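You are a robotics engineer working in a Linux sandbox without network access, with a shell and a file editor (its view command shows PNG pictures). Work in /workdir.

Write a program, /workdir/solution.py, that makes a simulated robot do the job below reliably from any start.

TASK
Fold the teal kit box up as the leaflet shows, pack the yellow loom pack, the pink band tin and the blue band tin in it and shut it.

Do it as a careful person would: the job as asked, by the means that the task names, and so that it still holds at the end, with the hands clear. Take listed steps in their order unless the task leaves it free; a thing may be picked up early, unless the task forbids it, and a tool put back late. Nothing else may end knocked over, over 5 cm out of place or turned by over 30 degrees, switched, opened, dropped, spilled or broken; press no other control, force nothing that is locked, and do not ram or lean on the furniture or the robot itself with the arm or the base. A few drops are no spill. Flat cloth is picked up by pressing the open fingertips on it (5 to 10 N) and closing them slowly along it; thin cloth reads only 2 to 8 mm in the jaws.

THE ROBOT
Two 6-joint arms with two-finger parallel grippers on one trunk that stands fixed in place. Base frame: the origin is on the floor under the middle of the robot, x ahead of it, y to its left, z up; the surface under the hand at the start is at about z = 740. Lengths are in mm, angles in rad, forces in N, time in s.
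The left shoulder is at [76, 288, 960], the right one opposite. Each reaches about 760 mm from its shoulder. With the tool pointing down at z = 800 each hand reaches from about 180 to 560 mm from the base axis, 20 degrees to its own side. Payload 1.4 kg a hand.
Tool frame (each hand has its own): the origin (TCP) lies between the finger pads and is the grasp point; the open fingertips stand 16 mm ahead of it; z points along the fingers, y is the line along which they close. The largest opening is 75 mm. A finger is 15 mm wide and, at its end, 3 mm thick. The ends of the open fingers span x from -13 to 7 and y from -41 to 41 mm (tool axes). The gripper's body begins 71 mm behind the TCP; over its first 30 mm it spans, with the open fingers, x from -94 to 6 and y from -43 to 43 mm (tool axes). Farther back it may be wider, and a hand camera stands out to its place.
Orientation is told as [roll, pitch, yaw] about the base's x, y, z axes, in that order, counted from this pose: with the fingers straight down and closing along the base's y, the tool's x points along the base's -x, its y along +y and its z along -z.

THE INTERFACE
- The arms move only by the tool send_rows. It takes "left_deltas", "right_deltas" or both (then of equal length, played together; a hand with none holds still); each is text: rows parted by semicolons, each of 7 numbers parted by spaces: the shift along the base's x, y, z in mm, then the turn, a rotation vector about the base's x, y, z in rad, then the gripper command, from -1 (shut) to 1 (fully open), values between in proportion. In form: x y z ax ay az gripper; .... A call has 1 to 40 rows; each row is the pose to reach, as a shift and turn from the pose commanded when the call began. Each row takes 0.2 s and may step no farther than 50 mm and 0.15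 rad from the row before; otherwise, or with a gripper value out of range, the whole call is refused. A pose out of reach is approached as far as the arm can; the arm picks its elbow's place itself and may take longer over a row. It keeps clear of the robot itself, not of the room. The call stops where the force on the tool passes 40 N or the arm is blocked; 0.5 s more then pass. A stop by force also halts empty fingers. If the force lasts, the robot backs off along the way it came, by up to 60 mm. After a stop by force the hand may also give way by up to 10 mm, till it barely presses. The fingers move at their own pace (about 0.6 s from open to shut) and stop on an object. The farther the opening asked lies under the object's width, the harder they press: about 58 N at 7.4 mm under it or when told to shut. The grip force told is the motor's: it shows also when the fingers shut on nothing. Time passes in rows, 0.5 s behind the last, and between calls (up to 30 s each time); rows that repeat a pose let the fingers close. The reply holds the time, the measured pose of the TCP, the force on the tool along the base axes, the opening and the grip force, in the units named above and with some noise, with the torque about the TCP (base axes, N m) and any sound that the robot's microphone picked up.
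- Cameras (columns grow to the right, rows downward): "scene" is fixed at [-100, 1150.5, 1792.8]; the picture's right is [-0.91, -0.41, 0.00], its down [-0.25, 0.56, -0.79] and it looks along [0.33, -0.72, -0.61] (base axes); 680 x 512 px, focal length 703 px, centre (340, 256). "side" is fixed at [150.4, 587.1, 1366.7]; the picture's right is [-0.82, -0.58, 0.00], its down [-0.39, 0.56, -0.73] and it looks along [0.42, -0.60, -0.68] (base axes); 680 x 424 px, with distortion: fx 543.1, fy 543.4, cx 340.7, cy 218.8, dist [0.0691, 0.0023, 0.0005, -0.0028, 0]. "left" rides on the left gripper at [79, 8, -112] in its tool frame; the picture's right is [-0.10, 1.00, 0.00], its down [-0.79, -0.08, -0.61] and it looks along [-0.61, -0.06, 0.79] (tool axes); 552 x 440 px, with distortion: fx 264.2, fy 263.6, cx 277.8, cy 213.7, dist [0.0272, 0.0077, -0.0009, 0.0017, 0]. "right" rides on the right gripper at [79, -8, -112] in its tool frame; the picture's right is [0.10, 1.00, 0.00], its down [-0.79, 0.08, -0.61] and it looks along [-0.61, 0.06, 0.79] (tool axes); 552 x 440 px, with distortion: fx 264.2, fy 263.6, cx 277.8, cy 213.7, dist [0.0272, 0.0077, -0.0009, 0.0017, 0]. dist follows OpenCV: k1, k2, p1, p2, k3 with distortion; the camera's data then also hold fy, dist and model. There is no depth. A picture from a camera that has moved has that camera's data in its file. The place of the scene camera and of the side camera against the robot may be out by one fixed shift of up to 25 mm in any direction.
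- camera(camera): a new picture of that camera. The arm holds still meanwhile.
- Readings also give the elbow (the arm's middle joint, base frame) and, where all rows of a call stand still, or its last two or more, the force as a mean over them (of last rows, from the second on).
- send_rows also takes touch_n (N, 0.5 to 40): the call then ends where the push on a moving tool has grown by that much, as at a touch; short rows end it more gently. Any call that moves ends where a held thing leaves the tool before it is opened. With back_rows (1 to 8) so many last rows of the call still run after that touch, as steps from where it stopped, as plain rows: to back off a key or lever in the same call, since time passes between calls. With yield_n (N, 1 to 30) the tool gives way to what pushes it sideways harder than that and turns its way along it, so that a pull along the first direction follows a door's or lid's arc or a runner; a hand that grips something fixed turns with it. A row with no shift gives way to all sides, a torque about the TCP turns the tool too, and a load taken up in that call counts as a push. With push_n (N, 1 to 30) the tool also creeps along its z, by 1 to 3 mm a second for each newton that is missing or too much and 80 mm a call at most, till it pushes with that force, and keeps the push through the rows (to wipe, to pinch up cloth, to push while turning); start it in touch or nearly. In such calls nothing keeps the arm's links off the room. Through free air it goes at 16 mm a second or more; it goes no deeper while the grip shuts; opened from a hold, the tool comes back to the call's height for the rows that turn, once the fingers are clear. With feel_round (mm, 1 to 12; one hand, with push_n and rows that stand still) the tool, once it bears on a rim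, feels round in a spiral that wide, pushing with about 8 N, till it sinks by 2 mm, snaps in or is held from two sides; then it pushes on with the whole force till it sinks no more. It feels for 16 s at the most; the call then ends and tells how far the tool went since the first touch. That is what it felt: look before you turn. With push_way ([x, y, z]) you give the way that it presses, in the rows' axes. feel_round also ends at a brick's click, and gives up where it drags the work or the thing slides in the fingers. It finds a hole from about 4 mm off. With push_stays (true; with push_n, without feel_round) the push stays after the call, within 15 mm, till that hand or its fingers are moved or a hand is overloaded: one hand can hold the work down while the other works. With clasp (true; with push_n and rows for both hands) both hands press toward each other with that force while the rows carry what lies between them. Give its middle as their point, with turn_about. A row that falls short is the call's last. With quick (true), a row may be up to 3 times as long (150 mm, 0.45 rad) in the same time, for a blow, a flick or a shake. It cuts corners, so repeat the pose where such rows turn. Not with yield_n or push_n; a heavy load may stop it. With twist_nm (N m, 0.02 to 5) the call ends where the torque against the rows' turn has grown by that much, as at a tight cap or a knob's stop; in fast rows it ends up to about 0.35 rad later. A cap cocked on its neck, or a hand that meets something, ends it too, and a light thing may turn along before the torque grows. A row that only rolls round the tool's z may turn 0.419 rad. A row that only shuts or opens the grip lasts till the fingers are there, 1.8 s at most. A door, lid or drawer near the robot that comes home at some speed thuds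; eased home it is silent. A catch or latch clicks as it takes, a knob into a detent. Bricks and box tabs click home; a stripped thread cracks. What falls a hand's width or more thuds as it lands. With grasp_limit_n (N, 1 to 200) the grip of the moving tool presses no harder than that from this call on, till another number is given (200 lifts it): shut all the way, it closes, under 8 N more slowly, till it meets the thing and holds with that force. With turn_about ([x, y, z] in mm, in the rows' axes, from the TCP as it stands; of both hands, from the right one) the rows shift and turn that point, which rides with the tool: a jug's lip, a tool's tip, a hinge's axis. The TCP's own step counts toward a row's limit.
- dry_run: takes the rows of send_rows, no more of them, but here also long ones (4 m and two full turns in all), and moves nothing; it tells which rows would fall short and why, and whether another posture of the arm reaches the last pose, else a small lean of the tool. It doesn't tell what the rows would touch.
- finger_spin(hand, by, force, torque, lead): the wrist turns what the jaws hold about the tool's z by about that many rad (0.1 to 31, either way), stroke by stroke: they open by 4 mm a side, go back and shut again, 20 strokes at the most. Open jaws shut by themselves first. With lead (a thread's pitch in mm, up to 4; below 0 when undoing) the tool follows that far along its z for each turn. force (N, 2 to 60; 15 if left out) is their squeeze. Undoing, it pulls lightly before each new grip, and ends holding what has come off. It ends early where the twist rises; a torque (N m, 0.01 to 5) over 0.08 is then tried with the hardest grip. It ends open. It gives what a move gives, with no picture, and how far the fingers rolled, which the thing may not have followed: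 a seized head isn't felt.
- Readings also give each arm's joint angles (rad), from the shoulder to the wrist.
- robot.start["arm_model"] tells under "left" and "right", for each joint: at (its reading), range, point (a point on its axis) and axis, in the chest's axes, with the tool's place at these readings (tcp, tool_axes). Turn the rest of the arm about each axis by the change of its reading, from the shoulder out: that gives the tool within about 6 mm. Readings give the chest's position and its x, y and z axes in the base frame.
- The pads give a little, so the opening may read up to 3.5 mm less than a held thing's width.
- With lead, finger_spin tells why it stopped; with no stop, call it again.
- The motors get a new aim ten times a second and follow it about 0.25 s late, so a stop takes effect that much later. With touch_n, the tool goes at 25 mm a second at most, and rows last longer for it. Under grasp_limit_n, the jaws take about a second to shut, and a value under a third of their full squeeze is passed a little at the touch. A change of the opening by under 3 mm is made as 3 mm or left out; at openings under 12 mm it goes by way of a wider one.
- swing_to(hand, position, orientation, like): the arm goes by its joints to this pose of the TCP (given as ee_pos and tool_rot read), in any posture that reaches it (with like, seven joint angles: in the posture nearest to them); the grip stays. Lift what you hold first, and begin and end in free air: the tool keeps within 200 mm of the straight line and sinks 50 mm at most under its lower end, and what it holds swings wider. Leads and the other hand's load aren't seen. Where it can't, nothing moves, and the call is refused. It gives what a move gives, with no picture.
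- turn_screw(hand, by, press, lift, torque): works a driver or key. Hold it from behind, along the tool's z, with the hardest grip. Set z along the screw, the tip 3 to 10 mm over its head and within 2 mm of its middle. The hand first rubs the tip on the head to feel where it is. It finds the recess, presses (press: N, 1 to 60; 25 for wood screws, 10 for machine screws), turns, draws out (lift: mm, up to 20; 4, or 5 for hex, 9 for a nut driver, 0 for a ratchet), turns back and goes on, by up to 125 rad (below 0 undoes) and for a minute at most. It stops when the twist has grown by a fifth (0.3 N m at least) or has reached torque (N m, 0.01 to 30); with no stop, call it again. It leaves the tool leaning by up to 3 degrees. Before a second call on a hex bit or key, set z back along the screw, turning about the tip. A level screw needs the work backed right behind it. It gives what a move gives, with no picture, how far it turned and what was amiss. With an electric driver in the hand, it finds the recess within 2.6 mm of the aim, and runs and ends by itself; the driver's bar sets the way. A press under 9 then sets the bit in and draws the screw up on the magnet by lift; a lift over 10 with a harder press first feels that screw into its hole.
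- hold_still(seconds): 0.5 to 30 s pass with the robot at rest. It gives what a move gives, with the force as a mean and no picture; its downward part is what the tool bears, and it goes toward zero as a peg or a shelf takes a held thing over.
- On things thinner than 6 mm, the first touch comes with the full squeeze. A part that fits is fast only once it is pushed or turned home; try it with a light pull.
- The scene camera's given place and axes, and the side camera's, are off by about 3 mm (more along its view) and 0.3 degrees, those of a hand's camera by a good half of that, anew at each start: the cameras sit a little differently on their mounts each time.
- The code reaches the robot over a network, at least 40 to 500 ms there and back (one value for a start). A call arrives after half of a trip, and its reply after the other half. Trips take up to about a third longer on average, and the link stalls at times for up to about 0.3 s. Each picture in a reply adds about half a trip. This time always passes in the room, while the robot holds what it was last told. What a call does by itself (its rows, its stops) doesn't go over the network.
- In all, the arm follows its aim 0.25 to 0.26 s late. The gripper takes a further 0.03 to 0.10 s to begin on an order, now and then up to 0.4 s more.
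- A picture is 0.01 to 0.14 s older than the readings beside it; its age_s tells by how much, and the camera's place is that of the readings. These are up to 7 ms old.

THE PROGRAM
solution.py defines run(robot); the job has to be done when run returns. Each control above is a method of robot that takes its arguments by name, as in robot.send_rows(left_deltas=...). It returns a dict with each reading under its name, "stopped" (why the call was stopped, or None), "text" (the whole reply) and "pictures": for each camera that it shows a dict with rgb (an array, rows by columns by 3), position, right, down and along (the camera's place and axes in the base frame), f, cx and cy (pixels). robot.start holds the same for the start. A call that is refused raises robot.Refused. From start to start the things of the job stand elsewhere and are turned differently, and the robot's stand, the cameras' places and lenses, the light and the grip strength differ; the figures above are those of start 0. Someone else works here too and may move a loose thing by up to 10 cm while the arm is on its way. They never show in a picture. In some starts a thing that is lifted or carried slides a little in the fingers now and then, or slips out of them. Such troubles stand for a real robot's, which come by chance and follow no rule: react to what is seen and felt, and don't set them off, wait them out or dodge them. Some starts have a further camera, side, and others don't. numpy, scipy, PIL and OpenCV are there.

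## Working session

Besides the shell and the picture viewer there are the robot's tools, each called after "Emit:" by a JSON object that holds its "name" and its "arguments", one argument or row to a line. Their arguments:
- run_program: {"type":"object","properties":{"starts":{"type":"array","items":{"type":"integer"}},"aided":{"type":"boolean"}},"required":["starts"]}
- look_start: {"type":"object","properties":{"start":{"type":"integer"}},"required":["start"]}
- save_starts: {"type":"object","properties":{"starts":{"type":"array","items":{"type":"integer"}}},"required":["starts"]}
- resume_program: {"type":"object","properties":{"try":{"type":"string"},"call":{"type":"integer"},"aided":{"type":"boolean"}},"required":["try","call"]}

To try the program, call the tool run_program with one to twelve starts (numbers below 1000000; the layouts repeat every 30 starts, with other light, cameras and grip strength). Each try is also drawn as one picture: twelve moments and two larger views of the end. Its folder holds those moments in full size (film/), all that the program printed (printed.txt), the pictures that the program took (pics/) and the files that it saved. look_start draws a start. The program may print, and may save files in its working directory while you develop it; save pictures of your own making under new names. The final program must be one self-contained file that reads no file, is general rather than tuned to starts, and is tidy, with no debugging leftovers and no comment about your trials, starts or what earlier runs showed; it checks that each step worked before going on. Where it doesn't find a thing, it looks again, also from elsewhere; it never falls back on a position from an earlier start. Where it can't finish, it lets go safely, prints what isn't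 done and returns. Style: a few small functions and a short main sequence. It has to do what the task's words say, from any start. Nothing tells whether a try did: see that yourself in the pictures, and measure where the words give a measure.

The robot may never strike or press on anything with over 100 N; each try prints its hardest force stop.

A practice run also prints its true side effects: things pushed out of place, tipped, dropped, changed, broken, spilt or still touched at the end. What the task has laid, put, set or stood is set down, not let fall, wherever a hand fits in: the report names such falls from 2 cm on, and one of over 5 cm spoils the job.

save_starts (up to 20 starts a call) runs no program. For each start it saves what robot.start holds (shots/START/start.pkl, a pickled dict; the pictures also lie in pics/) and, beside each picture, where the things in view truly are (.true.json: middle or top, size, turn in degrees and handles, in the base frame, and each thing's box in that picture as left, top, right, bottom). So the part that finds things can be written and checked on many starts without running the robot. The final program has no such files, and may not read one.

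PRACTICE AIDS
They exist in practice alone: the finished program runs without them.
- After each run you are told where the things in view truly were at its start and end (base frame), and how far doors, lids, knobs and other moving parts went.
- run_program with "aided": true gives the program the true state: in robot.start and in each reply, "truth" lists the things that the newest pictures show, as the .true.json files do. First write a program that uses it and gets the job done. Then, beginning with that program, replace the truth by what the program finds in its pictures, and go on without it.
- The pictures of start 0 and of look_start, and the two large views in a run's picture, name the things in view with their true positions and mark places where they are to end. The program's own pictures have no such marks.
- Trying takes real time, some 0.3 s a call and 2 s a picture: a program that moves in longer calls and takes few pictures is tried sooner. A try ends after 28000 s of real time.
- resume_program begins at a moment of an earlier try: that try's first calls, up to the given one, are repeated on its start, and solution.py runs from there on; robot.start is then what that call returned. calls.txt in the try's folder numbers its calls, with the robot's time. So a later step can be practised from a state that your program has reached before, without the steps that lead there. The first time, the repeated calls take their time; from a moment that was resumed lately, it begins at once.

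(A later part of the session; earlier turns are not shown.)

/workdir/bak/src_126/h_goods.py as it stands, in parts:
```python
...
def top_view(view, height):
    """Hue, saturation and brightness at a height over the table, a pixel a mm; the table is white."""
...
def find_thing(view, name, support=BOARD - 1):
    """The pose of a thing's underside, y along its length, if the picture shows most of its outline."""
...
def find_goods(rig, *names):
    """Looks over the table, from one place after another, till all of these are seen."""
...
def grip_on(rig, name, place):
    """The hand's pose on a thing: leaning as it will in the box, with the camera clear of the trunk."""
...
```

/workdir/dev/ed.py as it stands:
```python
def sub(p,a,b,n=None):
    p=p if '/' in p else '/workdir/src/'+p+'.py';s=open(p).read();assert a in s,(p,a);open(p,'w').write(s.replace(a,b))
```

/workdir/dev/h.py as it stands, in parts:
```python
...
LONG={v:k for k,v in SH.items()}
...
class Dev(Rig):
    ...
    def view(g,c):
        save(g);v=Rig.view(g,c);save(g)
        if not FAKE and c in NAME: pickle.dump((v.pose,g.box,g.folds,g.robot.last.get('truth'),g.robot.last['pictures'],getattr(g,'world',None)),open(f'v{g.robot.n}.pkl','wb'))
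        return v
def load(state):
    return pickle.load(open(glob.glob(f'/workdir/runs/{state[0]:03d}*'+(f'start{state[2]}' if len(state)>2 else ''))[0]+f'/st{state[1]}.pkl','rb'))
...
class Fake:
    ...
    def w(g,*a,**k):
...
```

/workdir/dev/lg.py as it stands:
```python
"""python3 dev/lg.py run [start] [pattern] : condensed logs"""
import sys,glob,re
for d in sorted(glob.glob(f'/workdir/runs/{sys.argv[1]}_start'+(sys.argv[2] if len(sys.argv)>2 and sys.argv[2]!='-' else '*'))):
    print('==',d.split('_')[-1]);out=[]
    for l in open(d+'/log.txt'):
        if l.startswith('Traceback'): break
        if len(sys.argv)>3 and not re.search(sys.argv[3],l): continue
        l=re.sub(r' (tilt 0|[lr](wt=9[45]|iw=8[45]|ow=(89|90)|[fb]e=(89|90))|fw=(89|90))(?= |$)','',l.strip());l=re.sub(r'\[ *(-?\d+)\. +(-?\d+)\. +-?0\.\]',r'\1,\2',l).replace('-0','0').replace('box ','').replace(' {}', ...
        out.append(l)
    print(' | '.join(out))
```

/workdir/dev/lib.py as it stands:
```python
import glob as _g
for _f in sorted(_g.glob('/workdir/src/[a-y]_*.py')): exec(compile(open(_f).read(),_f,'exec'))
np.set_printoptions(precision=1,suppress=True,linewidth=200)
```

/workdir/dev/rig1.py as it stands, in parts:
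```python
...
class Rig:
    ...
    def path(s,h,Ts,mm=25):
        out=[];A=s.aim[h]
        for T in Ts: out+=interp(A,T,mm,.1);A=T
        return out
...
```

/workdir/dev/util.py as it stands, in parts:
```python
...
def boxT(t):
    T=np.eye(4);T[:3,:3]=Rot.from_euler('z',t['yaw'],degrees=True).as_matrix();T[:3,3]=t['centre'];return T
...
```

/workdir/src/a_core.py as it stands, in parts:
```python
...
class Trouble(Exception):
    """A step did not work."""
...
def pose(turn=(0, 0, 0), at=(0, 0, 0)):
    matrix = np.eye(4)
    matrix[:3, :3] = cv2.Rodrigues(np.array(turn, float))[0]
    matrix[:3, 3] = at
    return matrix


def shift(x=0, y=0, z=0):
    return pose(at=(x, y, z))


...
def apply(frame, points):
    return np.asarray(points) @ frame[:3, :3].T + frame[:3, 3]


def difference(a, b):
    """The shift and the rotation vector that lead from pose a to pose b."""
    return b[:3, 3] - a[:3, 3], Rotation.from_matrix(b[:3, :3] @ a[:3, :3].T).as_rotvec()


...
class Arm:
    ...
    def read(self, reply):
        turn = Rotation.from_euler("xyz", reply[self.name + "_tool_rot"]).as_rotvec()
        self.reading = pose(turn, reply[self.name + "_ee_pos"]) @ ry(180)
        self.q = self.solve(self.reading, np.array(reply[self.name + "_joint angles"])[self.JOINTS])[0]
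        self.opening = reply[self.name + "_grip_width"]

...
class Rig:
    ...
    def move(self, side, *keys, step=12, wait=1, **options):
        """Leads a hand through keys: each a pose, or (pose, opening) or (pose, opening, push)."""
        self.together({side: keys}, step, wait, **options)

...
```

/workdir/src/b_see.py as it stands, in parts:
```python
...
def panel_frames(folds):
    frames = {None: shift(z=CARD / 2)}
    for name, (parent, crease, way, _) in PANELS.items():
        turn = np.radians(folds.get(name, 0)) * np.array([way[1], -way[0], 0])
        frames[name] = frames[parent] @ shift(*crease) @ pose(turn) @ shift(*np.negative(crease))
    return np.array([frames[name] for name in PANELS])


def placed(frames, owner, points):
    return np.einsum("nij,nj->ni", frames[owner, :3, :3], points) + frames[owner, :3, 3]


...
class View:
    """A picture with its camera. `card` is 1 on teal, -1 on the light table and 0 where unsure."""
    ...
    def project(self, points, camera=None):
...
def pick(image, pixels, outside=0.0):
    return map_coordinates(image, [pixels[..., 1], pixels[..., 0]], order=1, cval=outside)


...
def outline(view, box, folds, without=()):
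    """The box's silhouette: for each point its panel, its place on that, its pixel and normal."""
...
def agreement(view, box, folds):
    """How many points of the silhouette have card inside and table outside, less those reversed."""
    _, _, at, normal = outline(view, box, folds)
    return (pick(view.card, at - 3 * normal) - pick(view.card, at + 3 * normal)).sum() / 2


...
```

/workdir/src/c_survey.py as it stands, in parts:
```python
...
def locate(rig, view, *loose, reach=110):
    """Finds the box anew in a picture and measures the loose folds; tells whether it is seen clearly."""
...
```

```bash
cd /workdir && ls runs/127_start47 | tr '\n' ' ' | cut -c1-1500; echo; ls runs/127_start47/pics | tail -20; python3 dev/lg.py 127 47 | tail -30 | cut -c1-220; python3 - <<'E'
import pickle,glob
f=sorted(glob.glob('/workdir/runs/127_start47/v39*.pkl'))[-1]
P,box,folds,truth,pics,world=pickle.load(open(f,'rb'))
for t in truth: print({k:v for k,v in t.items()})
E
```

```text
calls.txt film film.png log.txt pics printed.txt solution.py st0.pkl st10.pkl st101.pkl st103.pkl st105.pkl st107.pkl st109.pkl st11.pkl st111.pkl st113.pkl st115.pkl st117.pkl st119.pkl st121.pkl st123.pkl st125.pkl st127.pkl st129.pkl st13.pkl st130.pkl st132.pkl st134.pkl st136.pkl st138.pkl st14.pkl st140.pkl st142.pkl st144.pkl st146.pkl st148.pkl st150.pkl st152.pkl st154.pkl st156.pkl st158.pkl st16.pkl st160.pkl st162.pkl st164.pkl st166.pkl st168.pkl st17.pkl st170.pkl st172.pkl st173.pkl st175.pkl st177.pkl st179.pkl st181.pkl st183.pkl st185.pkl st187.pkl st189.pkl st19.pkl st191.pkl st193.pkl st195.pkl st197.pkl st199.pkl st2.pkl st20.pkl st201.pkl st203.pkl st205.pkl st206.pkl st208.pkl st210.pkl st212.pkl st214.pkl st216.pkl st218.pkl st22.pkl st220.pkl st222.pkl st224.pkl st225.pkl st227.pkl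 st229.pkl st23.pkl st231.pkl st233.pkl st235.pkl st237.pkl st238.pkl st240.pkl st242.pkl st244.pkl st246.pkl st248.pkl st25.pkl st250.pkl st252.pkl st254.pkl st256.pkl st258.pkl st26.pkl st260.pkl st262.pkl st263.pkl st265.pkl st267.pkl st269.pkl st271.pkl st272.pkl st274.pkl st276.pkl st278.pkl st279.pkl st28.pkl st281.pkl st283.pkl st285.pkl st287.pkl st289.pkl st29.pkl st290.pkl st292.pkl st294.pkl st296.pkl st298.pkl st300.pkl st302.pkl st303.pkl st305.pkl st307.pkl st309.pkl st31.pkl st311.pkl st313.pkl st315.pkl st317.pkl st319.pkl st321.pkl st323.pkl st325.pkl st327.pkl st328.pkl st33.pkl st330.pkl st332.pkl st334.pkl st336.pkl st337.pkl st339.pkl st34.pkl st341.pkl 

580_left.json
580_left.png
591_right.json
591_right.png
596_right.json
596_right.png
600_right.json
600_right.png
603_right.json
603_right.png
606_right.json
606_right.png
609_right.json
609_right.png
612_right.json
612_right.png
615_right.json
615_right.png
618_right.json
618_right.png
== start47
[0] #0 | calibrated -1 9 2.6 | calibrated 1 9 2.3 | agreeing 350 [63] -5,6 1 | still [ 1.  0.2  0. ] | [63] #1 | yell 0.89 pink 0.7 blue 0.61 [68] #2 | agreeing 340 [79] -1,0 0 | agreeing 266 {bw: 36} [130] -3,-1 0 bw=36
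{'name': 'teal kit box', 'centre': [382.0, 69.0, 741.0], 'size': [171.0, 102.0, 2.0], 'yaw': -85.0, 'tilt': 0, 'foot_top_z': [740.0, 742.0]}
{'name': 'yellow loom pack', 'centre': [376.0, -240.0, 758.0], 'size': [70.0, 34.0, 20.0], 'yaw': 85.0, 'tilt': 0, 'foot_top_z': [748.0, 768.0]}
{'name': 'teal kit box inside', 'top': [386.0, 69.0, 742.0], 'size': [132.0, 76.0], 'yaw': -85.0}
{'name': 'pink band tin', 'centre': [526.0, -254.0, 757.0], 'size': [42.0, 42.0, 19.0], 'yaw': 85.0, 'tilt': 0, 'foot_top_z': [748.0, 767.0]}
{'name': 'blue band tin', 'centre': [451.0, -247.0, 757.0], 'size': [42.0, 42.0, 19.0], 'yaw': 85.0, 'tilt': 0, 'foot_top_z': [748.0, 767.0]}
{'name': 'party goods board', 'centre': [451.0, -247.0, 744.0], 'size': [130.0, 240.0, 8.0], 'yaw': 85.0, 'tilt': 0, 'foot_top_z': [740.0, 748.0]}
{'name': 'teal kit box left wall top', 'centre': [374.0, 152.0, 791.0], 'moves': 'turns', 'axis': [1.0, 0.09, 0.0], 'pivot': [374.0, 155.0, 791.0], 'now': 95.2, 'shut_open': [90.0, 0.0]}
{'name': 'teal kit box right wall top', 'centre': [389.0, -14.0, 791.0], 'moves': 'turns', 'axis': [-1.0, -0.09, 0.0], 'pivot': [389.0, -17.0, 791.0], 'now': 94.8, 'shut_open': [90.0, 0.0]}
{'name': 'teal kit box right outer wall', 'centre': [389.0, -17.0, 766.0], 'moves': 'turns', 'axis': [-1.0, -0.09, 0.0], 'pivot': [389.0, -16.0, 741.0], 'now': 89.5, 'shut_open': [90.0, 0.0]}
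{'name': 'teal kit box right front ear', 'centre': [360.0, -17.0, 765.0], 'handles': [[377.0, -16.0, 761.0]], 'moves': 'turns', 'axis': [-0.01, 0.0, 1.0], 'pivot': [338.0, -19.0, 766.0], 'now': 89.4, 'shut_open': [90.0, 0.0]}
{'name': 'teal kit box right inner wall', 'centre': [389.0, -12.0, 766.0], 'handles': [[389.0, -11.0, 749.0]], 'moves': 'turns', 'axis': [-1.0, -0.09, 0.0], 'pivot': [389.0, -12.0, 791.0], 'now': 84.4, 'shut_open': [90.0, 0.0]}
{'name': 'teal kit box left front ear', 'centre': [345.0, 150.0, 765.0], 'handles': [[362.0, 151.0, 761.0]], 'moves': 'turns', 'axis': [0.01, 0.0, -1.0], 'pivot': [323.0, 147.0, 766.0], 'now': 89.4, 'shut_open': [90.0, 0.0]}
{'name': 'teal kit box left lid wing', 'centre': [451.0, 152.0, 840.0], 'handles': [[448.0, 150.0, 859.0]], 'moves': 'turns', 'axis': [0.72, 0.06, 0.69], 'pivot': [461.0, 154.0, 825.0], 'now': 94.5, 'shut_open': [90.0, 0.0]}
{'name': 'teal kit box right back ear', 'centre': [418.0, -12.0, 765.0], 'handles': [[401.0, -13.0, 761.0]], 'moves': 'turns', 'axis': [-0.01, 0.0, -1.0], 'pivot': [440.0, -9.0, 766.0], 'now': 89.4, 'shut_open': [90.0, 0.0]}
{'name': 'teal kit box left outer wall', 'centre': [374.0, 155.0, 766.0], 'moves': 'turns', 'axis': [1.0, 0.09, 0.0], 'pivot': [374.0, 154.0, 741.0], 'now': 89.5, 'shut_open': [90.0, 0.0]}
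{'name': 'teal kit box left inner wall', 'centre': [374.0, 150.0, 766.0], 'handles': [[374.0, 149.0, 749.0]], 'moves': 'turns', 'axis': [1.0, 0.09, 0.0], 'pivot': [374.0, 150.0, 791.0], 'now': 83.9, 'shut_open': [90.0, 0.0]}
```

```bash
cd /workdir && cat dev/pm.py; ls runs/127_start47/v*.pkl | tr '\n' ' '; python3 - <<'E'
import pickle,glob,cv2,numpy as np
ims=[]
for n in (397,):
    P,box,folds,truth,pics,world=pickle.load(open(f'/workdir/runs/127_start47/v{n}.pkl','rb'))
    ims.append(list(pics.values())[0]['rgb'])
cv2.imwrite('/workdir/pics/a.png',np.hstack(ims)[...,::-1])
E
```

```text
"""python3 dev/pm.py run:start:call ... : the picture of that camera call (or the next one); run:start:fN a film frame"""
import sys,os;sys.path.insert(0,'/workdir/dev')
from util import *
ims=[]
for a in sys.argv[1:]:
    r,s,n=a.split(':');d=glob.glob(f'/workdir/runs/{r}_start{s}')[0]
    if n[0]=='f':
        im=cv2.imread(sorted(glob.glob(d+'/film/*.png'))[int(n[1:])])[:,:,::-1];ims.append(cv2.resize(im,(int(340*im.shape[1]/im.shape[0]),340),interpolation=cv2.INTER_AREA));continue
    fs=[f for f in sorted(glob.glob(d+'/pics/*.png'),key=lambda f:int(f.split('/')[-1].split('_')[0])) if not f.split('/')[-1].startswith('000')]
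    calls=[int(l.split()[0].rstrip(':.')) for l in open(d+'/calls.txt') if 'camera' in l]
    calls=calls[-len(fs):];fs=fs[-len(calls):]
    i=[i for i,c in enumerate(calls) if c>=int(n)];i=i[0] if i else -1;f=fs[i];p=loadpic(f);im=p['rgb']
    if p['f']<300: im=im[::-1,::-1][100:].copy()
    else:
        c=proj(p,camT(p),np.array(eval(os.environ.get('C','[390,130,790.]'))));dd=np.linalg.norm(p['position']-[345,20,770]);r_=int(p['f']/dd*float(os.environ.get('R',290)))
        im=cv2.resize(cv2.getRectSubPix(im,(2*r_,int(2*r_*340/552)),tuple(map(float,c))),(552,340),interpolation=cv2.INTER_CUBIC)
    cv2.putText(im,f'{s} {calls[i]}',(3,14),0,.5,(255,255,0),1);ims.append(im)
montage(ims,min(3,len(ims)),'/workdir/pics/a.png',float(os.environ.get('F',.75)))
runs/127_start47/v11.pkl runs/127_start47/v130.pkl runs/127_start47/v14.pkl runs/127_start47/v17.pkl runs/127_start47/v173.pkl runs/127_start47/v20.pkl runs/127_start47/v206.pkl runs/127_start47/v225.pkl runs/127_start47/v23.pkl runs/127_start47/v238.pkl runs/127_start47/v26.pkl runs/127_start47/v279.pkl runs/127_start47/v29.pkl runs/127_start47/v290.pkl runs/127_start47/v303.pkl runs/127_start47/v34.pkl runs/127_start47/v353.pkl runs/127_start47/v37.pkl runs/127_start47/v389.pkl runs/127_start47/v392.pkl runs/127_start47/v397.pkl runs/127_start47/v40.pkl runs/127_start47/v400.pkl runs/127_start47/v403.pkl runs/127_start47/v406.pkl runs/127_start47/v409.pkl runs/127_start47/v412.pkl runs/127_start47/v415.pkl runs/127_start47/v418.pkl runs/127_start47/v43.pkl runs/127_start47/v431.pkl runs/127_start47/v442.pkl runs/127_start47/v447.pkl runs/127_start47/v450.pkl runs/127_start47/v453.pkl runs/127_start47/v456.pkl runs/127_start47/v459.pkl runs/127_start47/v46.pkl runs/127_start47/v462.pkl runs/127_start47/v465.pkl runs/127_start47/v468.pkl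 runs/127_start47/v481.pkl runs/127_start47/v49.pkl runs/127_start47/v492.pkl runs/127_start47/v497.pkl runs/127_start47/v5.pkl runs/127_start47/v500.pkl runs/127_start47/v503.pkl runs/127_start47/v506.pkl runs/127_start47/v509.pkl runs/127_start47/v512.pkl runs/127_start47/v515.pkl runs/127_start47/v518.pkl runs/127_start47/v52.pkl runs/127_start47/v531.pkl runs/127_start47/v542.pkl runs/127_start47/v547.pkl runs/127_start47/v55.pkl runs/127_start47/v550.pkl runs/127_start47/v553.pkl runs/127_start47/v556.pkl runs/127_start47/v559.pkl runs/127_start47/v562.pkl runs/127_start47/v565.pkl runs/127_start47/v568.pkl runs/127_start47/v58.pkl runs/127_start47/v63.pkl runs/127_start47/v66.pkl runs/127_start47/v79.pkl runs/127_start47/v8.pkl 
```

View /workdir/pics/a.png

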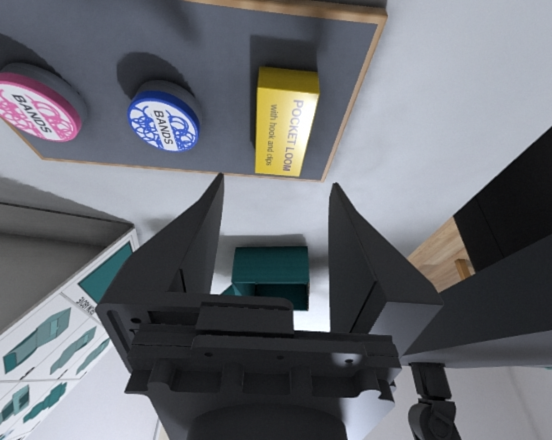

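```bash
cd /workdir && cp -r src bak/src_134 && python3 - <<'E'
import sys;sys.path.insert(0,'dev')
from ed import sub
sub('h_goods','''def find_thing(view, name, support=BOARD - 1):
    """The pose of a thing's underside, y along its length, if the picture shows most of its outline."""
    hue, saturation, length, width, low, high = GOODS[name]
    hsv = top_view(view, support + high)
    off = np.abs((hsv[..., 0] - hue + 180) % 360 - 180)
    mask = np.float32((off < (11 if length > width else 20)) & (hsv[..., 1] > saturation) & (hsv[..., 2] > 0.1))
    blobs, best = cv2.GaussianBlur(mask, (0, 0), 14), (0.6 if length > width else 0.3, None)
''','''def find_thing(view, name, support=BOARD - 1):
    """The pose of a thing's underside, y along its length, if the picture shows most of its outline.
    Glare makes colours pale, so a lower saturation is tried as well."""
    hue, saturation, length, width, _, high = GOODS[name]
    hsv = top_view(view, support + high)
    off = np.abs((hsv[..., 0] - hue + 180) % 360 - 180)
    tinted = (off < (11 if length > width else 20)) & (hsv[..., 2] > 0.1)
    score, place = max((match(view, np.float32(tinted & (hsv[..., 1] > least)), name, support)
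                        for least in (saturation, 0.6 * saturation)), key=lambda each: each[0])
    if DEBUG: print(name[:4], round(score, 2), end=' ')
    return place if score > (0.6 if length > width else 0.3) else None


def match(view, mask, name, support):
    """Where a thing's outline fits a top view's mask best: how well, and the thing's pose."""
    length, width, low, high = GOODS[name][2:]
    blobs, best = cv2.GaussianBlur(mask, (0, 0), 14), (0, None)
''')
sub('h_goods','''    if DEBUG: print(name[:4], round(best[0], 2), end=' ')
    return best[1]
''','''    return best
''')
E
cat > /tmp/ev_goods.py <<'E'
import os,sys;os.environ['FAKE']='';sys.path.insert(0,'/workdir/dev')
from h import *
import io
part=int(sys.argv[1]);res=[]
fs=sorted(glob.glob('/workdir/runs/*/v*.pkl'))
for i,f in enumerate(fs):
    if i%2!=part: continue
    try: P,box,folds,truth,pics,world=pickle.load(open(f,'rb'))
    except Exception: continue
    if 'right' not in pics or not truth: continue
    T={t['name']:t for t in truth}
    v=View(pics['right']);v.pose=P
    if P[1,3]>-20 and not any(n in T and T[n]['centre'][2]<755 for n in GOODS): continue
    if world is None:
        if 'teal kit box' not in T: world=np.eye(4)
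        else:
            B=util.boxT(T['teal kit box']);B[2,3]-=1;world=box@inv(B)
    for name,(hue,sat,length,width,low,high) in GOODS.items():
        t=T.get(name);support=CARD if t and t['centre'][2]<755 else BOARD-1
        if t and t['centre'][2]>762: continue
        hsv=top_view(v,support+high);off=np.abs((hsv[...,0]-hue+180)%360-180);tinted=(off<(11 if length>width else 20))&(hsv[...,2]>.1)
        r=[]
        for k in (1,.8,.6,.45):
            s,p=match(v,np.float32(tinted&(hsv[...,1]>k*sat)),name,support)
            e=(p[:2,3]-apply(world,t['centre'])[:2]) if t and p is not None else (np.nan,np.nan)
            r.append((s,*e,*(p[:2,3] if p is not None else (0,0))))
        res.append((f,name,t is not None,support,np.array(r,float)))
pickle.dump(res,open(f'/tmp/ev_goods{part}.pkl','wb'));print(len(res))
E
(OMP_NUM_THREADS=1 python3 /tmp/ev_goods.py 0 & OMP_NUM_THREADS=1 python3 /tmp/ev_goods.py 1; wait)
```

```text
1048
1093
```

```bash
cd /workdir && cat > /tmp/ev2.py <<'E'
import pickle,numpy as np
np.set_printoptions(precision=2,suppress=True,linewidth=200)
R=pickle.load(open('/tmp/ev_goods0.pkl','rb'))+pickle.load(open('/tmp/ev_goods1.pkl','rb'))
for name,thr in (("yellow loom pack",.6),("pink band tin",.3),("blue band tin",.3)):
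    print(name)
    for ks in ([0],[1],[2],[3],[0,2],[0,1,2]):
        good=bad=miss=fp=0;E=[]
        for f,n,vis,sup,r in R:
            if n!=name: continue
            b=r[ks][r[ks,0].argmax()]
            if vis:
                e=np.hypot(b[1],b[2])
                if b[0]<=thr: miss+=1
                elif e<15: good+=1;E.append(e)
                else: bad+=1
            elif b[0]>thr: fp+=1
        print('  ',ks,'good',good,'bad',bad,'miss',miss,'fp',fp,'err',np.percentile(E,[50,90]))
E
python3 /tmp/ev2.py
```

```text
yellow loom pack
   [0] good 179 bad 7 miss 537 fp 0 err [3.88 5.95]
   [1] good 211 bad 10 miss 502 fp 0 err [3.67 5.85]
   [2] good 234 bad 10 miss 479 fp 0 err [3.85 5.64]
   [3] good 235 bad 10 miss 478 fp 0 err [3.85 5.85]
   [0, 2] good 234 bad 10 miss 479 fp 0 err [3.85 5.8 ]
   [0, 1, 2] good 234 bad 10 miss 479 fp 0 err [3.85 5.8 ]
pink band tin
   [0] good 240 bad 2 miss 467 fp 0 err [2.74 4.91]
   [1] good 249 bad 5 miss 455 fp 0 err [2.97 5.06]
   [2] good 249 bad 6 miss 454 fp 0 err [2.97 5.01]
   [3] good 250 bad 7 miss 452 fp 0 err [2.97 5.01]
   [0, 2] good 249 bad 6 miss 454 fp 0 err [2.97 5.01]
   [0, 1, 2] good 249 bad 6 miss 454 fp 0 err [2.97 5.01]
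blue band tin
   [0] good 220 bad 5 miss 484 fp 0 err [2.56 4.51]
   [1] good 229 bad 5 miss 475 fp 0 err [2.87 4.78]
   [2] good 235 bad 10 miss 464 fp 0 err [2.99 5.25]
   [3] good 237 bad 31 miss 441 fp 0 err [3.83 6.19]
   [0, 2] good 235 bad 10 miss 464 fp 0 err [2.99 5.25]
   [0, 1, 2] good 235 bad 10 miss 464 fp 0 err [2.99 5.25]
```

```bash
cd /workdir && cat > /tmp/ev3.py <<'E'
import os,sys;os.environ['FAKE']='';sys.path.insert(0,'/workdir/dev')
from h import *
np.set_printoptions(precision=2,suppress=True,linewidth=200)
R=pickle.load(open('/tmp/ev_goods0.pkl','rb'))+pickle.load(open('/tmp/ev_goods1.pkl','rb'))
out=[]
for f,n,vis,sup,r in R:
    if not vis: continue
    P,box,folds,truth,pics,world=pickle.load(open(f,'rb'));t=[t for t in truth if t['name']==n][0]
    v=View(pics['right']);v.pose=P;c=np.array(t['centre']);px=v.project(c);d=norm(c-P[:3,3])
    thr=.6 if 'pack' in n else .3
    e=np.hypot(r[:,1],r[:,2])
    inside=40<px[0]<512 and 200<px[1]<410
    if (r[2,0]>thr and e[2]>15) or (r[0,0]>thr and e[0]>15): print('BAD',f[14:],n[:4],sup,px.round(),round(d),r[:,0],e.round())
    elif inside and (r[[0,2],0].max()<thr+.12): print('low',f[14:],n[:4],sup,px.round(),round(d),r[:,0],e.round())
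E
python3 /tmp/ev3.py | sort | cut -c1-150 | awk '{c[$1]++; if (c[$1]<=45) print} END{for(k in c) print k,c[k]}'
```

```text
BAD 102_start20/v34.pkl yell 7.0 [ 4. 34.] 341 [0.61 0.64 0.66 0.67] [32. 33. 33. 34.]
BAD 102_start27/v34.pkl blue 7.0 [-45. -67.] 308 [0.01 0.02 0.45 0.58] [313. 312. 114. 111.]
BAD 102_start35/v34.pkl blue 7.0 [  2. 136.] 459 [0.5  0.53 0.54 0.52] [20. 21. 21. 20.]
BAD 102_start35/v34.pkl yell 7.0 [ 80. 167.] 459 [0.82 0.89 0.94 0.96] [16. 17. 18. 18.]
BAD 102_start35/v66.pkl yell 7.0 [341. 237.] 475 [0.59 0.62 0.63 0.64] [15. 15. 15. 15.]
BAD 105_start20/v34.pkl yell 7.0 [ 6. 33.] 341 [0.61 0.64 0.66 0.68] [32. 33. 33. 34.]
BAD 105_start27/v34.pkl blue 7.0 [-41. -65.] 307 [0.01 0.02 0.35 0.59] [336. 362. 112. 111.]
BAD 105_start30/v34.pkl pink 7.0 [128. -13.] 268 [0.26 0.34 0.37 0.4 ] [23. 23. 23. 23.]
BAD 105_start35/v34.pkl blue 7.0 [  5. 138.] 459 [0.54 0.56 0.57 0.56] [19. 19. 20. 20.]
BAD 105_start35/v34.pkl yell 7.0 [ 82. 170.] 460 [0.8  0.88 0.94 0.96] [15. 16. 17. 17.]
BAD 105_start35/v361.pkl yell 7.0 [342. 236.] 474 [0.56 0.62 0.65 0.67] [17. 16. 16. 17.]
BAD 105_start35/v66.pkl yell 7.0 [342. 236.] 474 [0.58 0.63 0.66 0.67] [16. 16. 16. 16.]
BAD 109_start50/v34.pkl yell 7.0 [21. 47.] 340 [0.64 0.68 0.73 0.75] [40. 41. 42. 42.]
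BAD 109_start57/v34.pkl pink 7.0 [99. 37.] 298 [0.64 0.73 0.81 0.87] [25. 25. 24. 24.]
BAD 109_start60/v34.pkl pink 7.0 [141.  -8.] 269 [0.27 0.34 0.37 0.4 ] [23. 23. 23. 23.]
BAD 109_start65/v34.pkl blue 7.0 [  6. 138.] 459 [0.46 0.49 0.5  0.49] [16. 16. 16. 16.]
BAD 109_start71/v34.pkl blue 7.0 [-3. 26.] 338 [0.33 0.35 0.37 0.39] [20. 21. 21. 21.]
BAD 109_start71/v34.pkl yell 7.0 [108.  52.] 303 [0.94 0.96 0.96 0.95] [23. 23. 24. 24.]
BAD 109_start74/v34.pkl pink 7.0 [ 94. -33.] 277 [0.22 0.31 0.35 0.38] [19. 19. 19. 19.]
BAD 113_start38/v422.pkl pink 7.0 [-44. -14.] 333 [0.   0.   0.33 0.34] [ nan  nan 636. 635.]
BAD 113_start39/v460.pkl blue 7.0 [-1770. -1110.] 345 [0.04 0.17 0.3  0.34] [615. 641. 661. 661.]
BAD 113_start42/v34.pkl yell 7.0 [54.  5.] 299 [0.77 0.79 0.79 0.78] [30. 30. 31. 31.]
BAD 127_start34/v34.pkl blue 7.0 [-26.  60.] 379 [0.36 0.4  0.43 0.44] [33. 33. 34. 35.]
BAD 127_start34/v34.pkl pink 7.0 [ 82. 113.] 368 [0.67 0.73 0.77 0.79] [32. 32. 32. 32.]
BAD 127_start45/v55.pkl blue 7.0 [  632. -1334.] 150 [0.   0.1  0.32 0.35] [ nan 630. 632. 619.]
BAD 127_start55/v477.pkl blue 7.0 [-249.   83.] 373 [0.09 0.2  0.36 0.35] [608. 531. 605. 606.]
low 102_start21/v40.pkl yell 7.0 [170. 253.] 228 [0.62 0.64 0.67 0.68] [4. 3. 3. 3.]
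low 102_start35/v40.pkl yell 7.0 [163. 399.] 388 [0.39 0.41 0.43 0.43] [4. 3. 2. 1.]
low 105_start35/v40.pkl yell 7.0 [162. 396.] 389 [0.39 0.41 0.43 0.44] [3. 2. 1. 1.]
low 109_start65/v40.pkl yell 7.0 [163. 397.] 390 [0.   0.   0.02 0.03] [nan nan 15. 10.]
low 109_start65/v66.pkl yell 7.0 [341. 237.] 471 [0.4  0.44 0.46 0.5 ] [ 1.  2. 20. 21.]
low 113_start31/v475.pkl pink 1.5 [251. 203.] 272 [0.02 0.02 0.02 0.02] [43. 43. 43.  5.]
low 113_start32/v499.pkl pink 1.5 [252. 201.] 270 [0. 0. 0. 0.] [nan nan nan nan]
low 113_start38/v477.pkl pink 1.5 [252. 203.] 266 [0.   0.   0.   0.02] [ nan  nan 241. 307.]
low 113_start39/v484.pkl pink 1.5 [255. 200.] 269 [0.01 0.02 0.02 0.02] [9. 9. 9. 9.]
low 127_start34/v491.pkl pink 1.5 [255. 202.] 266 [0.08 0.11 0.12 0.13] [2. 2. 2. 2.]
low 127_start43/v481.pkl pink 1.5 [240. 200.] 267 [0.08 0.08 0.08 0.09] [43.  4.  6.  6.]
low 127_start45/v478.pkl pink 1.5 [262. 202.] 268 [0. 0. 0. 0.] [ nan  nan  nan 244.]
low 127_start48/v75.pkl yell 7.0 [170. 203.] 330 [0.48 0.5  0.51 0.5 ] [27. 21. 21. 21.]
low 127_start51/v40.pkl yell 7.0 [182. 266.] 239 [0.45 0.47 0.48 0.49] [3. 3. 3. 4.]
low 127_start55/v498.pkl pink 1.5 [263. 203.] 270 [0.03 0.03 0.04 0.1 ] [ 47.   4. 224. 254.]
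low 15
BAD 26
```

```bash
cd /workdir && cp bak/src_134/h_goods.py src/h_goods.py && cat > /tmp/ev4.py <<'E'
import os,sys;os.environ['FAKE']='';sys.path.insert(0,'/workdir/dev')
from h import *
np.set_printoptions(precision=2,suppress=True,linewidth=200)
R=pickle.load(open('/tmp/ev_goods0.pkl','rb'))+pickle.load(open('/tmp/ev_goods1.pkl','rb'))
D={}
for f,n,vis,sup,r in R:
    if not vis or int(f.split('/v')[1][:-4])<60: continue
    P,box,folds,truth,pics,world=pickle.load(open(f,'rb'));t=[t for t in truth if t['name']==n][0]
    v=View(pics['right']);v.pose=P;c=np.array(t['centre']);px=v.project(c);d=norm(c-P[:3,3])
    if d<215 and abs(px[0]-270)<60 and sup>2: D.setdefault((n,'take'),[]).append((r[:,0],np.hypot(r[:,1],r[:,2])))
    if sup<2 and d<260 and 40<px[1] and P[2,3]<1010: D.setdefault((n,'box'),[]).append((r[:,0],np.hypot(r[:,1],r[:,2])))
for k,v in sorted(D.items()):
    v=np.array(v);print(k,len(v));print('  min',v[:,0].min(0),'p25',np.percentile(v[:,0],25,axis=0),'med',np.median(v[:,0],0),'err',np.nanmedian(v[:,1],0))
E
python3 /tmp/ev4.py
```

```text
('blue band tin', 'box') 15
  min [0.55 0.65 0.76 0.81] p25 [0.6  0.7  0.8  0.85] med [0.64 0.72 0.81 0.86] err [2.49 2.49 2.59 2.59]
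('blue band tin', 'take') 20
  min [0.29 0.33 0.36 0.37] p25 [0.55 0.62 0.67 0.58] med [0.59 0.65 0.69 0.63] err [3.1  3.19 3.62 4.45]
('pink band tin', 'box') 31
  min [0.49 0.62 0.71 0.78] p25 [0.54 0.66 0.76 0.82] med [0.58 0.69 0.78 0.83] err [3.46 3.49 3.49 3.49]
('pink band tin', 'take') 20
  min [0.56 0.62 0.64 0.64] p25 [0.64 0.71 0.8  0.86] med [0.67 0.74 0.82 0.86] err [3.16 2.79 3.   3.  ]
('yellow loom pack', 'box') 62
  min [0.12 0.17 0.18 0.18] p25 [0.52 0.58 0.58 0.58] med [0.78 0.79 0.79 0.8 ] err [4.59 4.53 4.32 4.21]
('yellow loom pack', 'take') 33
  min [0.48 0.55 0.66 0.72] p25 [0.49 0.57 0.67 0.73] med [0.63 0.77 0.88 0.89] err [5.85 4.83 3.85 4.08]
```

```bash
cd /workdir && grep -h -o "[a-z]\{4\} 0\.[0-9]* in box at" runs/*/log.txt | sort | awk '{printf "%s %s; ", $1,$2}'; echo; grep -h "not seen in the box" runs/*/log.txt | sort | uniq -c; python3 - <<'E'
import sys;sys.path.insert(0,'dev')
from ed import sub
sub('h_goods','''GOODS = {"yellow loom pack": (52, 0.5, 70, 34, 0, 20), "pink band tin": (338, 0.2, 42, 42, 13, 19),
         "blue band tin": (220, 0.3, 42, 42, 13, 19)}''','''GOODS = {"yellow loom pack": (52, 0.25, 70, 34, 0, 20), "pink band tin": (338, 0.16, 42, 42, 13, 19),
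         "blue band tin": (220, 0.24, 42, 42, 13, 19)}''')
sub('h_goods','''        if place is None:
            find_goods(rig, name)
            continue
        rig.places[name] = place
        if norm(difference(place, expected)[0]) < 15:
            break
    else:
        raise Trouble(f"the {name} is not seen clearly")
    grip = grip_on(rig, name, place)
    rig.move(RIGHT, shift(z=30) @ grip, grip, shift(z=-5) @ grip, step=8)
''','''        if place is None:
            find_goods(rig, name)
        else:
            rig.places[name] = place
        if norm(difference(rig.places[name], expected)[0]) < 15:
            break
    else:
        raise Trouble(f"the {name} does not lie still")
    grip = grip_on(rig, name, rig.places[name])
    rig.move(RIGHT, (shift(z=50) @ grip, width + 28), step=20, wait=0)
    rig.move(RIGHT, shift(z=30) @ grip, grip, shift(z=-5) @ grip, step=8)
''')
E
```

```text
blue 0.55; blue 0.57; blue 0.6; blue 0.6; blue 0.61; blue 0.62; blue 0.64; blue 0.64; blue 0.64; blue 0.64; blue 0.64; blue 0.64; blue 0.66; blue 0.67; blue 0.68; pink 0.49; pink 0.5; pink 0.52; pink 0.52; pink 0.54; pink 0.55; pink 0.57; pink 0.58; pink 0.58; pink 0.59; pink 0.59; pink 0.59; pink 0.61; pink 0.63; pink 0.66; pink 0.68; yell 0.77; yell 0.77; yell 0.77; yell 0.77; yell 0.78; yell 0.78; yell 0.78; yell 0.79; yell 0.79; yell 0.8; yell 0.8; yell 0.81; yell 0.82; yell 0.82; yell 0.86; yell 0.87; 
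```

```bash
cd /workdir && for s in 34 43 45 46 48 49 55; do echo == $s; sed -n '/#13/,$p' runs/127_start$s/log.txt | cut -c1-200 | head -24; done
```

```text
== 34
blue 0.66 in box at [45.2  3. ] 88 [504] #13
agreeing 402 {} [509] box [-1.  2.  0.] 0 tilt 0 lfe=89 liw=84 llw=94 low=90 lwt=96 rbe=89 rfe=89 riw=87 rlw=93 row=90 rwt=92
agreeing 193 {} [520] box [1. 0. 0.] 0 tilt 0 bw=89 fw=90 lbe=89 lfe=89 liw=84 llw=94 low=90 lwt=96 rfe=89 rlw=93 rwt=92
agreeing 267 {'l': 45} [555] box [-1. -1.  0.] 0 tilt 0 bw=91 fw=89 l=91 lwt=96 rbe=90 rfe=89 riw=87 rlw=93 row=90 rwt=92 tf=88
Trying to shut the lid: the lid stands at 45 degrees
   at close:90 check:9
agreeing 401 {'l': 83} [566] box [-1. -1.  0.] 0 tilt 0 bw=91 fw=89 l=91 lbe=90 lfe=89 liw=84 llw=95 low=90 lwt=96 rwt=92 tf=88
agreeing 285 {'l': 84} [579] box [1. 1. 0.] 0 tilt 0 bw=91 fw=89 l=91 lwt=96 rbe=90 rfe=89 riw=87 rlw=93 row=90 rwt=92 tf=88
agreeing 408 {'l': 47} [590] box [-1. -1.  0.] 0 tilt 0 bw=91 fw=89 l=91 lbe=90 lfe=89 liw=84 llw=95 low=90 lwt=96 rwt=92 tf=88
Trying to shut the lid: the lid stands at 47 degrees
   at close:92 check:9
agreeing 403 {'l': 83} [601] box [-1. -1.  0.] 0 tilt 0 bw=91 fw=89 l=91 lbe=90 lfe=89 liw=84 llw=95 low=90 lwt=96 rwt=92 tf=88
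agreeing 256 {'l': 84} [614] box [1. 2. 0.] 0 tilt 0 bw=91 fw=89 l=91 lwt=96 rbe=90 rfe=89 riw=87 rlw=93 row=90 rwt=92 tf=88
agreeing 406 {'l': 84} [625] box [-1. -1.  0.] 0 tilt 0 bw=91 fw=89 l=91 lbe=90 lfe=89 liw=84 llw=95 low=90 lwt=96 rwt=92 tf=88
== 43
blue 0.64 in box at [47.6  0.4] 88 [494] #13
agreeing 367 {} [499] box [-1.  0.  0.] 0 tilt 0 lfe=89 liw=84 llw=95 low=90 lwt=95 rbe=89 riw=89 rlw=94 row=89 rwt=90
agreeing 201 {} [510] box [ 2. -0.  0.] -1 tilt 0 bw=89 fw=90 lbe=89 lfe=89 liw=84 llw=95 low=90 lwt=95 rfe=89 rlw=94 rwt=90
agreeing 296 {'l': 84} [543] box [ 1. -2.  0.] 0 tilt 0 bw=91 fw=89 l=91 lwt=95 rbe=89 rfe=89 riw=89 rlw=94 row=90 rwt=90 tf=88
agreeing 403 {'l': 84} [554] box [-0. -2.  0.] -1 tilt 0 bw=91 fw=89 l=91 lbe=90 lfe=89 liw=84 llw=96 low=90 lwt=95 tf=88
== 45
blue 0.64 in box at [47.5  0.5] 87 [491] #13
agreeing 372 {} [496] box [-1. -1.  0.] 0 tilt 0 lbe=89 lfe=89 liw=84 llw=92 low=90 lwt=95 rfe=89 riw=91 rlw=96 row=89 rwt=88
agreeing 191 {} [507] box [ 1. -2.  0.] 0 tilt 0 bw=89 fw=90 lbe=89 lfe=89 liw=84 llw=92 low=90 lwt=95 rfe=89 rlw=96 rwt=88
agreeing 258 {'l': 85} [540] box [ 0. -2.  0.] 1 tilt 0 bw=91 fw=89 l=91 llw=93 lwt=95 rfe=89 riw=91 rlw=96 row=90 rwt=88 tf=88
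agreeing 412 {'l': 84} [551] box [-0. -1.  0.] 0 tilt 0 bw=91 fw=89 l=91 lbe=90 lfe=89 liw=84 llw=93 low=90 lwt=95 rwt=88 tf=88
== 46
blue 0.6 in box at [49.2  6.6] 89 [524] #13
agreeing 384 {} [529] box [-1. -2.  0.] 0 tilt 0 lfe=89 liw=84 llw=89 low=90 lwt=95 rbe=89 rfe=89 riw=90 rlw=91 row=89 rwt=89
agreeing 203 {} [540] box [-0. -1.  0.] -1 tilt 0 bw=89 fw=90 lbe=89 lfe=89 liw=84 llw=89 low=90 lwt=95 rfe=89 rlw=91 rwt=89
agreeing 294 {'l': 85} [573] box [-1. -3.  0.] 0 tilt 0 bw=91 fw=89 l=91 lwt=95 rbe=89 rfe=89 riw=90 rlw=91 row=90 rwt=89 tf=88
agreeing 412 {'l': 84} [584] box [-0. -3.  0.] 0 tilt 0 bw=91 fw=89 l=91 lbe=90 lfe=89 liw=84 llw=90 low=90 lwt=95 rwt=89 tf=88
== 48
blue 0.64 in box at [50.8  7.1] 88 [511] #13
agreeing 399 {} [516] box [-0.  0.  0.] 0 tilt 0 lbe=89 lfe=89 liw=85 llw=90 low=90 lwt=94 rfe=89 riw=87 rlw=91 row=89 rwt=92
agreeing 261 {} [527] box [1. 0. 0.] -1 tilt 0 bw=89 fw=90 lbe=89 lfe=89 liw=85 llw=90 low=90 lwt=94 rfe=89 rlw=91 rwt=92
agreeing 362 {'l': 84} [562] box [-1. -2.  0.] 0 tilt 0 bw=91 fw=89 l=91 llw=91 lwt=94 rfe=89 riw=87 rlw=91 row=90 rwt=92 tf=89
agreeing 409 {'l': 84} [573] box [ 0. -2.  0.] 0 tilt 0 bw=91 fw=89 l=91 lbe=90 lfe=89 liw=85 llw=91 low=90 lwt=94 tf=88
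== 49
blue 0.62 in box at [47.8  2. ] 87 [571] #13
agreeing 381 {} [576] box [-1.  0.  0.] 0 tilt 0 lfe=89 liw=84 llw=94 low=90 lwt=95 rbe=89 rfe=89 riw=84 rlw=93 row=90 rwt=95
agreeing 210 {} [587] box [ 1. -1.  0.] 0 tilt 0 bw=89 fw=90 lbe=89 lfe=89 liw=84 llw=94 low=90 lwt=95 rfe=89 rlw=93 rwt=95
agreeing 280 {'l': 84} [620] box [ 1. -3.  0.] 0 tilt 0 bw=91 fw=89 l=91 lwt=95 rbe=90 rfe=89 riw=84 rlw=93 row=90 rwt=95 tf=88
agreeing 411 {'l': 84} [631] box [ 0. -1.  0.] 0 tilt 0 bw=91 fw=89 l=91 lbe=90 lfe=89 liw=84 llw=96 low=90 lwt=95 rwt=95 tf=88
== 55
blue 0.64 in box at [50.6  3.2] 87 [511] #13
agreeing 379 {} [516] box [-0.  0.  0.] 0 tilt 0 lfe=89 liw=84 llw=92 low=90 lwt=95 rbe=89 rfe=89 riw=85 rlw=91 row=90 rwt=94
agreeing 187 {} [527] box [1. 0. 0.] -1 tilt 0 bw=89 fw=90 lbe=89 lfe=89 liw=84 llw=92 low=90 lwt=96 rfe=89 rlw=91 rwt=94
agreeing 230 {'l': 84} [562] box [-1. -0.  0.] 0 tilt 0 bw=91 fw=89 l=91 lwt=96 rbe=90 rfe=89 riw=85 rlw=91 row=90 rwt=94 tf=88
agreeing 410 {'l': 84} [573] box [ 1. -2.  0.] 0 tilt 0 bw=91 fw=89 l=91 lbe=90 lfe=89 liw=84 llw=93 low=90 lwt=96 rlw=91 rwt=94 tf=88
```

```bash
cd /workdir && cat > /tmp/ov.py <<'E'
import os,sys;os.environ['FAKE']='';sys.path.insert(0,'/workdir/dev')
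from h import *
ims=[]
for a in sys.argv[1:]:
    r,s,n,*fo=a.split(':')
    P,box,folds,truth,pics,world=pickle.load(open(glob.glob(f'/workdir/runs/{r}_start{s}/v{n}.pkl')[0],'rb'));v=View(list(pics.values())[0]);v.pose=P
    folds=dict(folds)
    for x in fo: k,val=x.split('=');folds[LONG[k]]=float(val)
    im=cv2.resize(np.uint8(v.rgb),None,fx=2,fy=2)
    _,_,at,nm=outline(v,box,folds)
    for p in at: cv2.circle(im,tuple(np.int32(p*2)),1,(255,0,0),-1)
    ims.append(cv2.resize(im[::-1,::-1][200:],None,fx=.6,fy=.6,interpolation=cv2.INTER_AREA));print(a,agreement(v,box,folds))
cv2.imwrite('/workdir/pics/a.png',np.hstack(ims)[...,::-1])
E
python3 /tmp/ov.py 127:34:590:l=47 127:34:590:l=86
```

```text
127:34:590:l=47 436.42145
127:34:590:l=86 421.21365
```

View /workdir/pics/a.png

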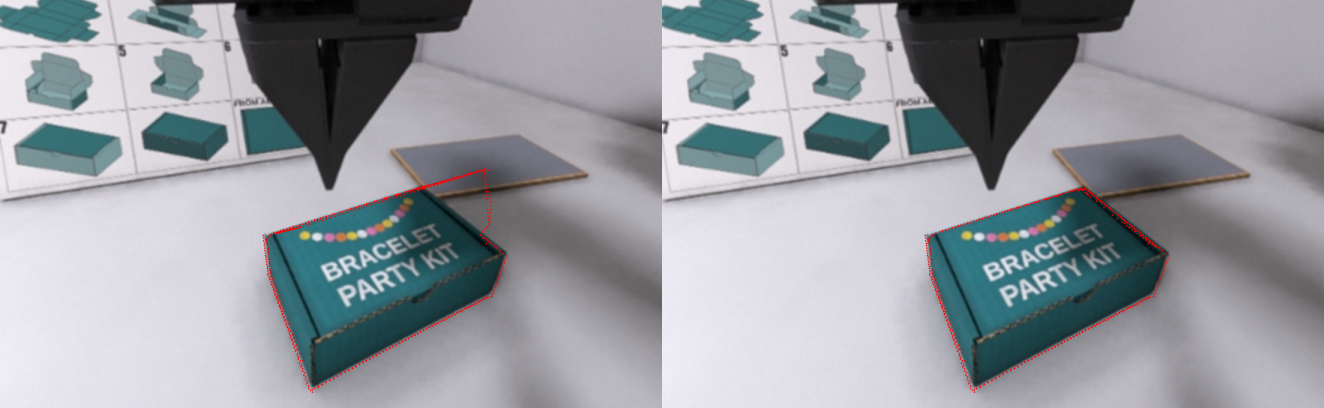

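```bash
cd /workdir && cat > /tmp/ev_fold.py <<'E'
import os,sys,re;os.environ['FAKE']='';sys.path.insert(0,'/workdir/dev')
from h import *
import lib
part=int(sys.argv[1]);cases=[]
for lg in sorted(glob.glob('/workdir/runs/*/log.txt')):
    if int(lg.split('/')[3][:3])<102: continue
    for m in re.finditer(r"agreeing (\d+) \{'(\w+)': (-?\d+)\} \[(\d+)\]",open(lg).read()):
        f=lg[:-7]+f'v{m[4]}.pkl'
        if os.path.exists(f): cases.append((f,m[2],int(m[3]),int(m[1])))
old=lib.agreement
def pen(view,box,folds):
    _,_,at,normal=outline(view,box,folds);i,o=pick(view.card,at-3*normal),pick(view.card,at+3*normal)
    return (i-o).sum()/2+np.minimum(i,0).sum()
def area(view,box,folds):
    at=view.project(placed(box@panel_frames(folds),OWNER,SAMPLES[:,0]));mask=np.zeros(view.card.shape,np.uint8)
    for i in range(len(PANELS)): cv2.fillPoly(mask,[np.int32(at[OWNER==i]*8)],1,shift=3)
    return view.card[mask>0].sum()
class G: pass
res=[]
for f,k,meas,ag in cases[part::2]:
    P,box,folds,truth,pics,world=pickle.load(open(f,'rb'));v=View(list(pics.values())[0]);v.pose=P
    A={''.join(w[0] for w in t['name'][13:].split()):t['now'] for t in truth or [] if 'now' in t}
    if k not in A: continue
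    row=[]
    for fn in (old,pen,area):
        lib.agreement=fn;g=G();g.box=box;g.folds=dict(folds)
        ok=lib.locate.__closure__[0].cell_contents(g,v,LONG[k]) if False else [c.cell_contents for c in lib.locate.__closure__ if callable(c.cell_contents)][0](g,v,LONG[k])
        row.append(g.folds.get(LONG[k],np.nan) if ok else np.nan)
    res.append((f[14:],k,A[k],row))
pickle.dump(res,open(f'/tmp/ev_fold{part}.pkl','wb'));print(len(res))
E
(OMP_NUM_THREADS=1 timeout 560 python3 /tmp/ev_fold.py 0 & OMP_NUM_THREADS=1 timeout 560 python3 /tmp/ev_fold.py 1; wait); python3 - <<'E'
import pickle,numpy as np
np.set_printoptions(precision=1,suppress=True,linewidth=200)
R=pickle.load(open('/tmp/ev_fold0.pkl','rb'))+pickle.load(open('/tmp/ev_fold1.pkl','rb'))
D={}
for f,k,t,row in sorted(R):
    e=np.array(row)-t;D.setdefault((k,t>60),[]).append(e)
    if not np.all(np.abs(e)<10): print(f,k,t,np.array(row))
for k,e in sorted(D.items()): e=np.array(e);print(k,len(e),'med',np.nanmedian(e,0),'p90',np.nanpercentile(np.abs(e),90,axis=0),'nan',np.isnan(e).sum(0))
E
```

```text
65
66
113_start31/v206.pkl bw 96.5 [ 95.3 -47.4  95.3]
113_start31/v383.pkl l -42.8 [-53. -53. -53.]
113_start31/v527.pkl l 88.4 [78.3 78.3 87.5]
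113_start33/v605.pkl l 54.1 [40.3 52.1 52.1]
113_start33/v660.pkl l 54.5 [40.3 52.2 52.2]
113_start37/v520.pkl l 91.0 [80.9 80.9 80.9]
113_start38/v529.pkl l 91.1 [78.1 78.1 78.1]
113_start39/v605.pkl l 54.0 [37.3 50.  50. ]
113_start39/v660.pkl l 54.5 [38.6 50.3 50.3]
113_start42/v223.pkl bw 95.6 [ 94.6 -47.6  94.6]
113_start42/v612.pkl l 54.0 [37.1 50.5 50.5]
113_start42/v670.pkl l 54.5 [39.3 51.1 51.1]
118_start33/v546.pkl l 44.4 [35.  80.5 35. ]
118_start33/v557.pkl l 44.4 [33.6 33.6 33.6]
119_start33/v650.pkl l 13.8 [nan nan nan]
119_start33/v653.pkl l 13.8 [ 85.7  85.7 142.6]
123_start33/v570.pkl l 46.0 [82.1 82.1 43.2]
127_start34/v555.pkl l 91.1 [45.3 84.4 93.8]
127_start34/v590.pkl l 91.1 [46.6 83.  83. ]
('bw', False) 18 med [1. 1. 1.] p90 [1.2 1.2 1.2] nan [0 0 0]
('bw', True) 20 med [-0.2 -0.2 -0.2] p90 [ 1.2 15.5  1. ] nan [0 0 0]
('fw', False) 18 med [-0.1 -0.1 -0.1] p90 [2.3 2.3 2.3] nan [0 0 0]
('l', False) 45 med [-5.  -4.1 -4.1] p90 [15.7 10.   9.6] nan [1 1 1]
('l', True) 30 med [-7.5 -7.5 -7.4] p90 [10.4  9.9  8.5] nan [0 0 0]
```

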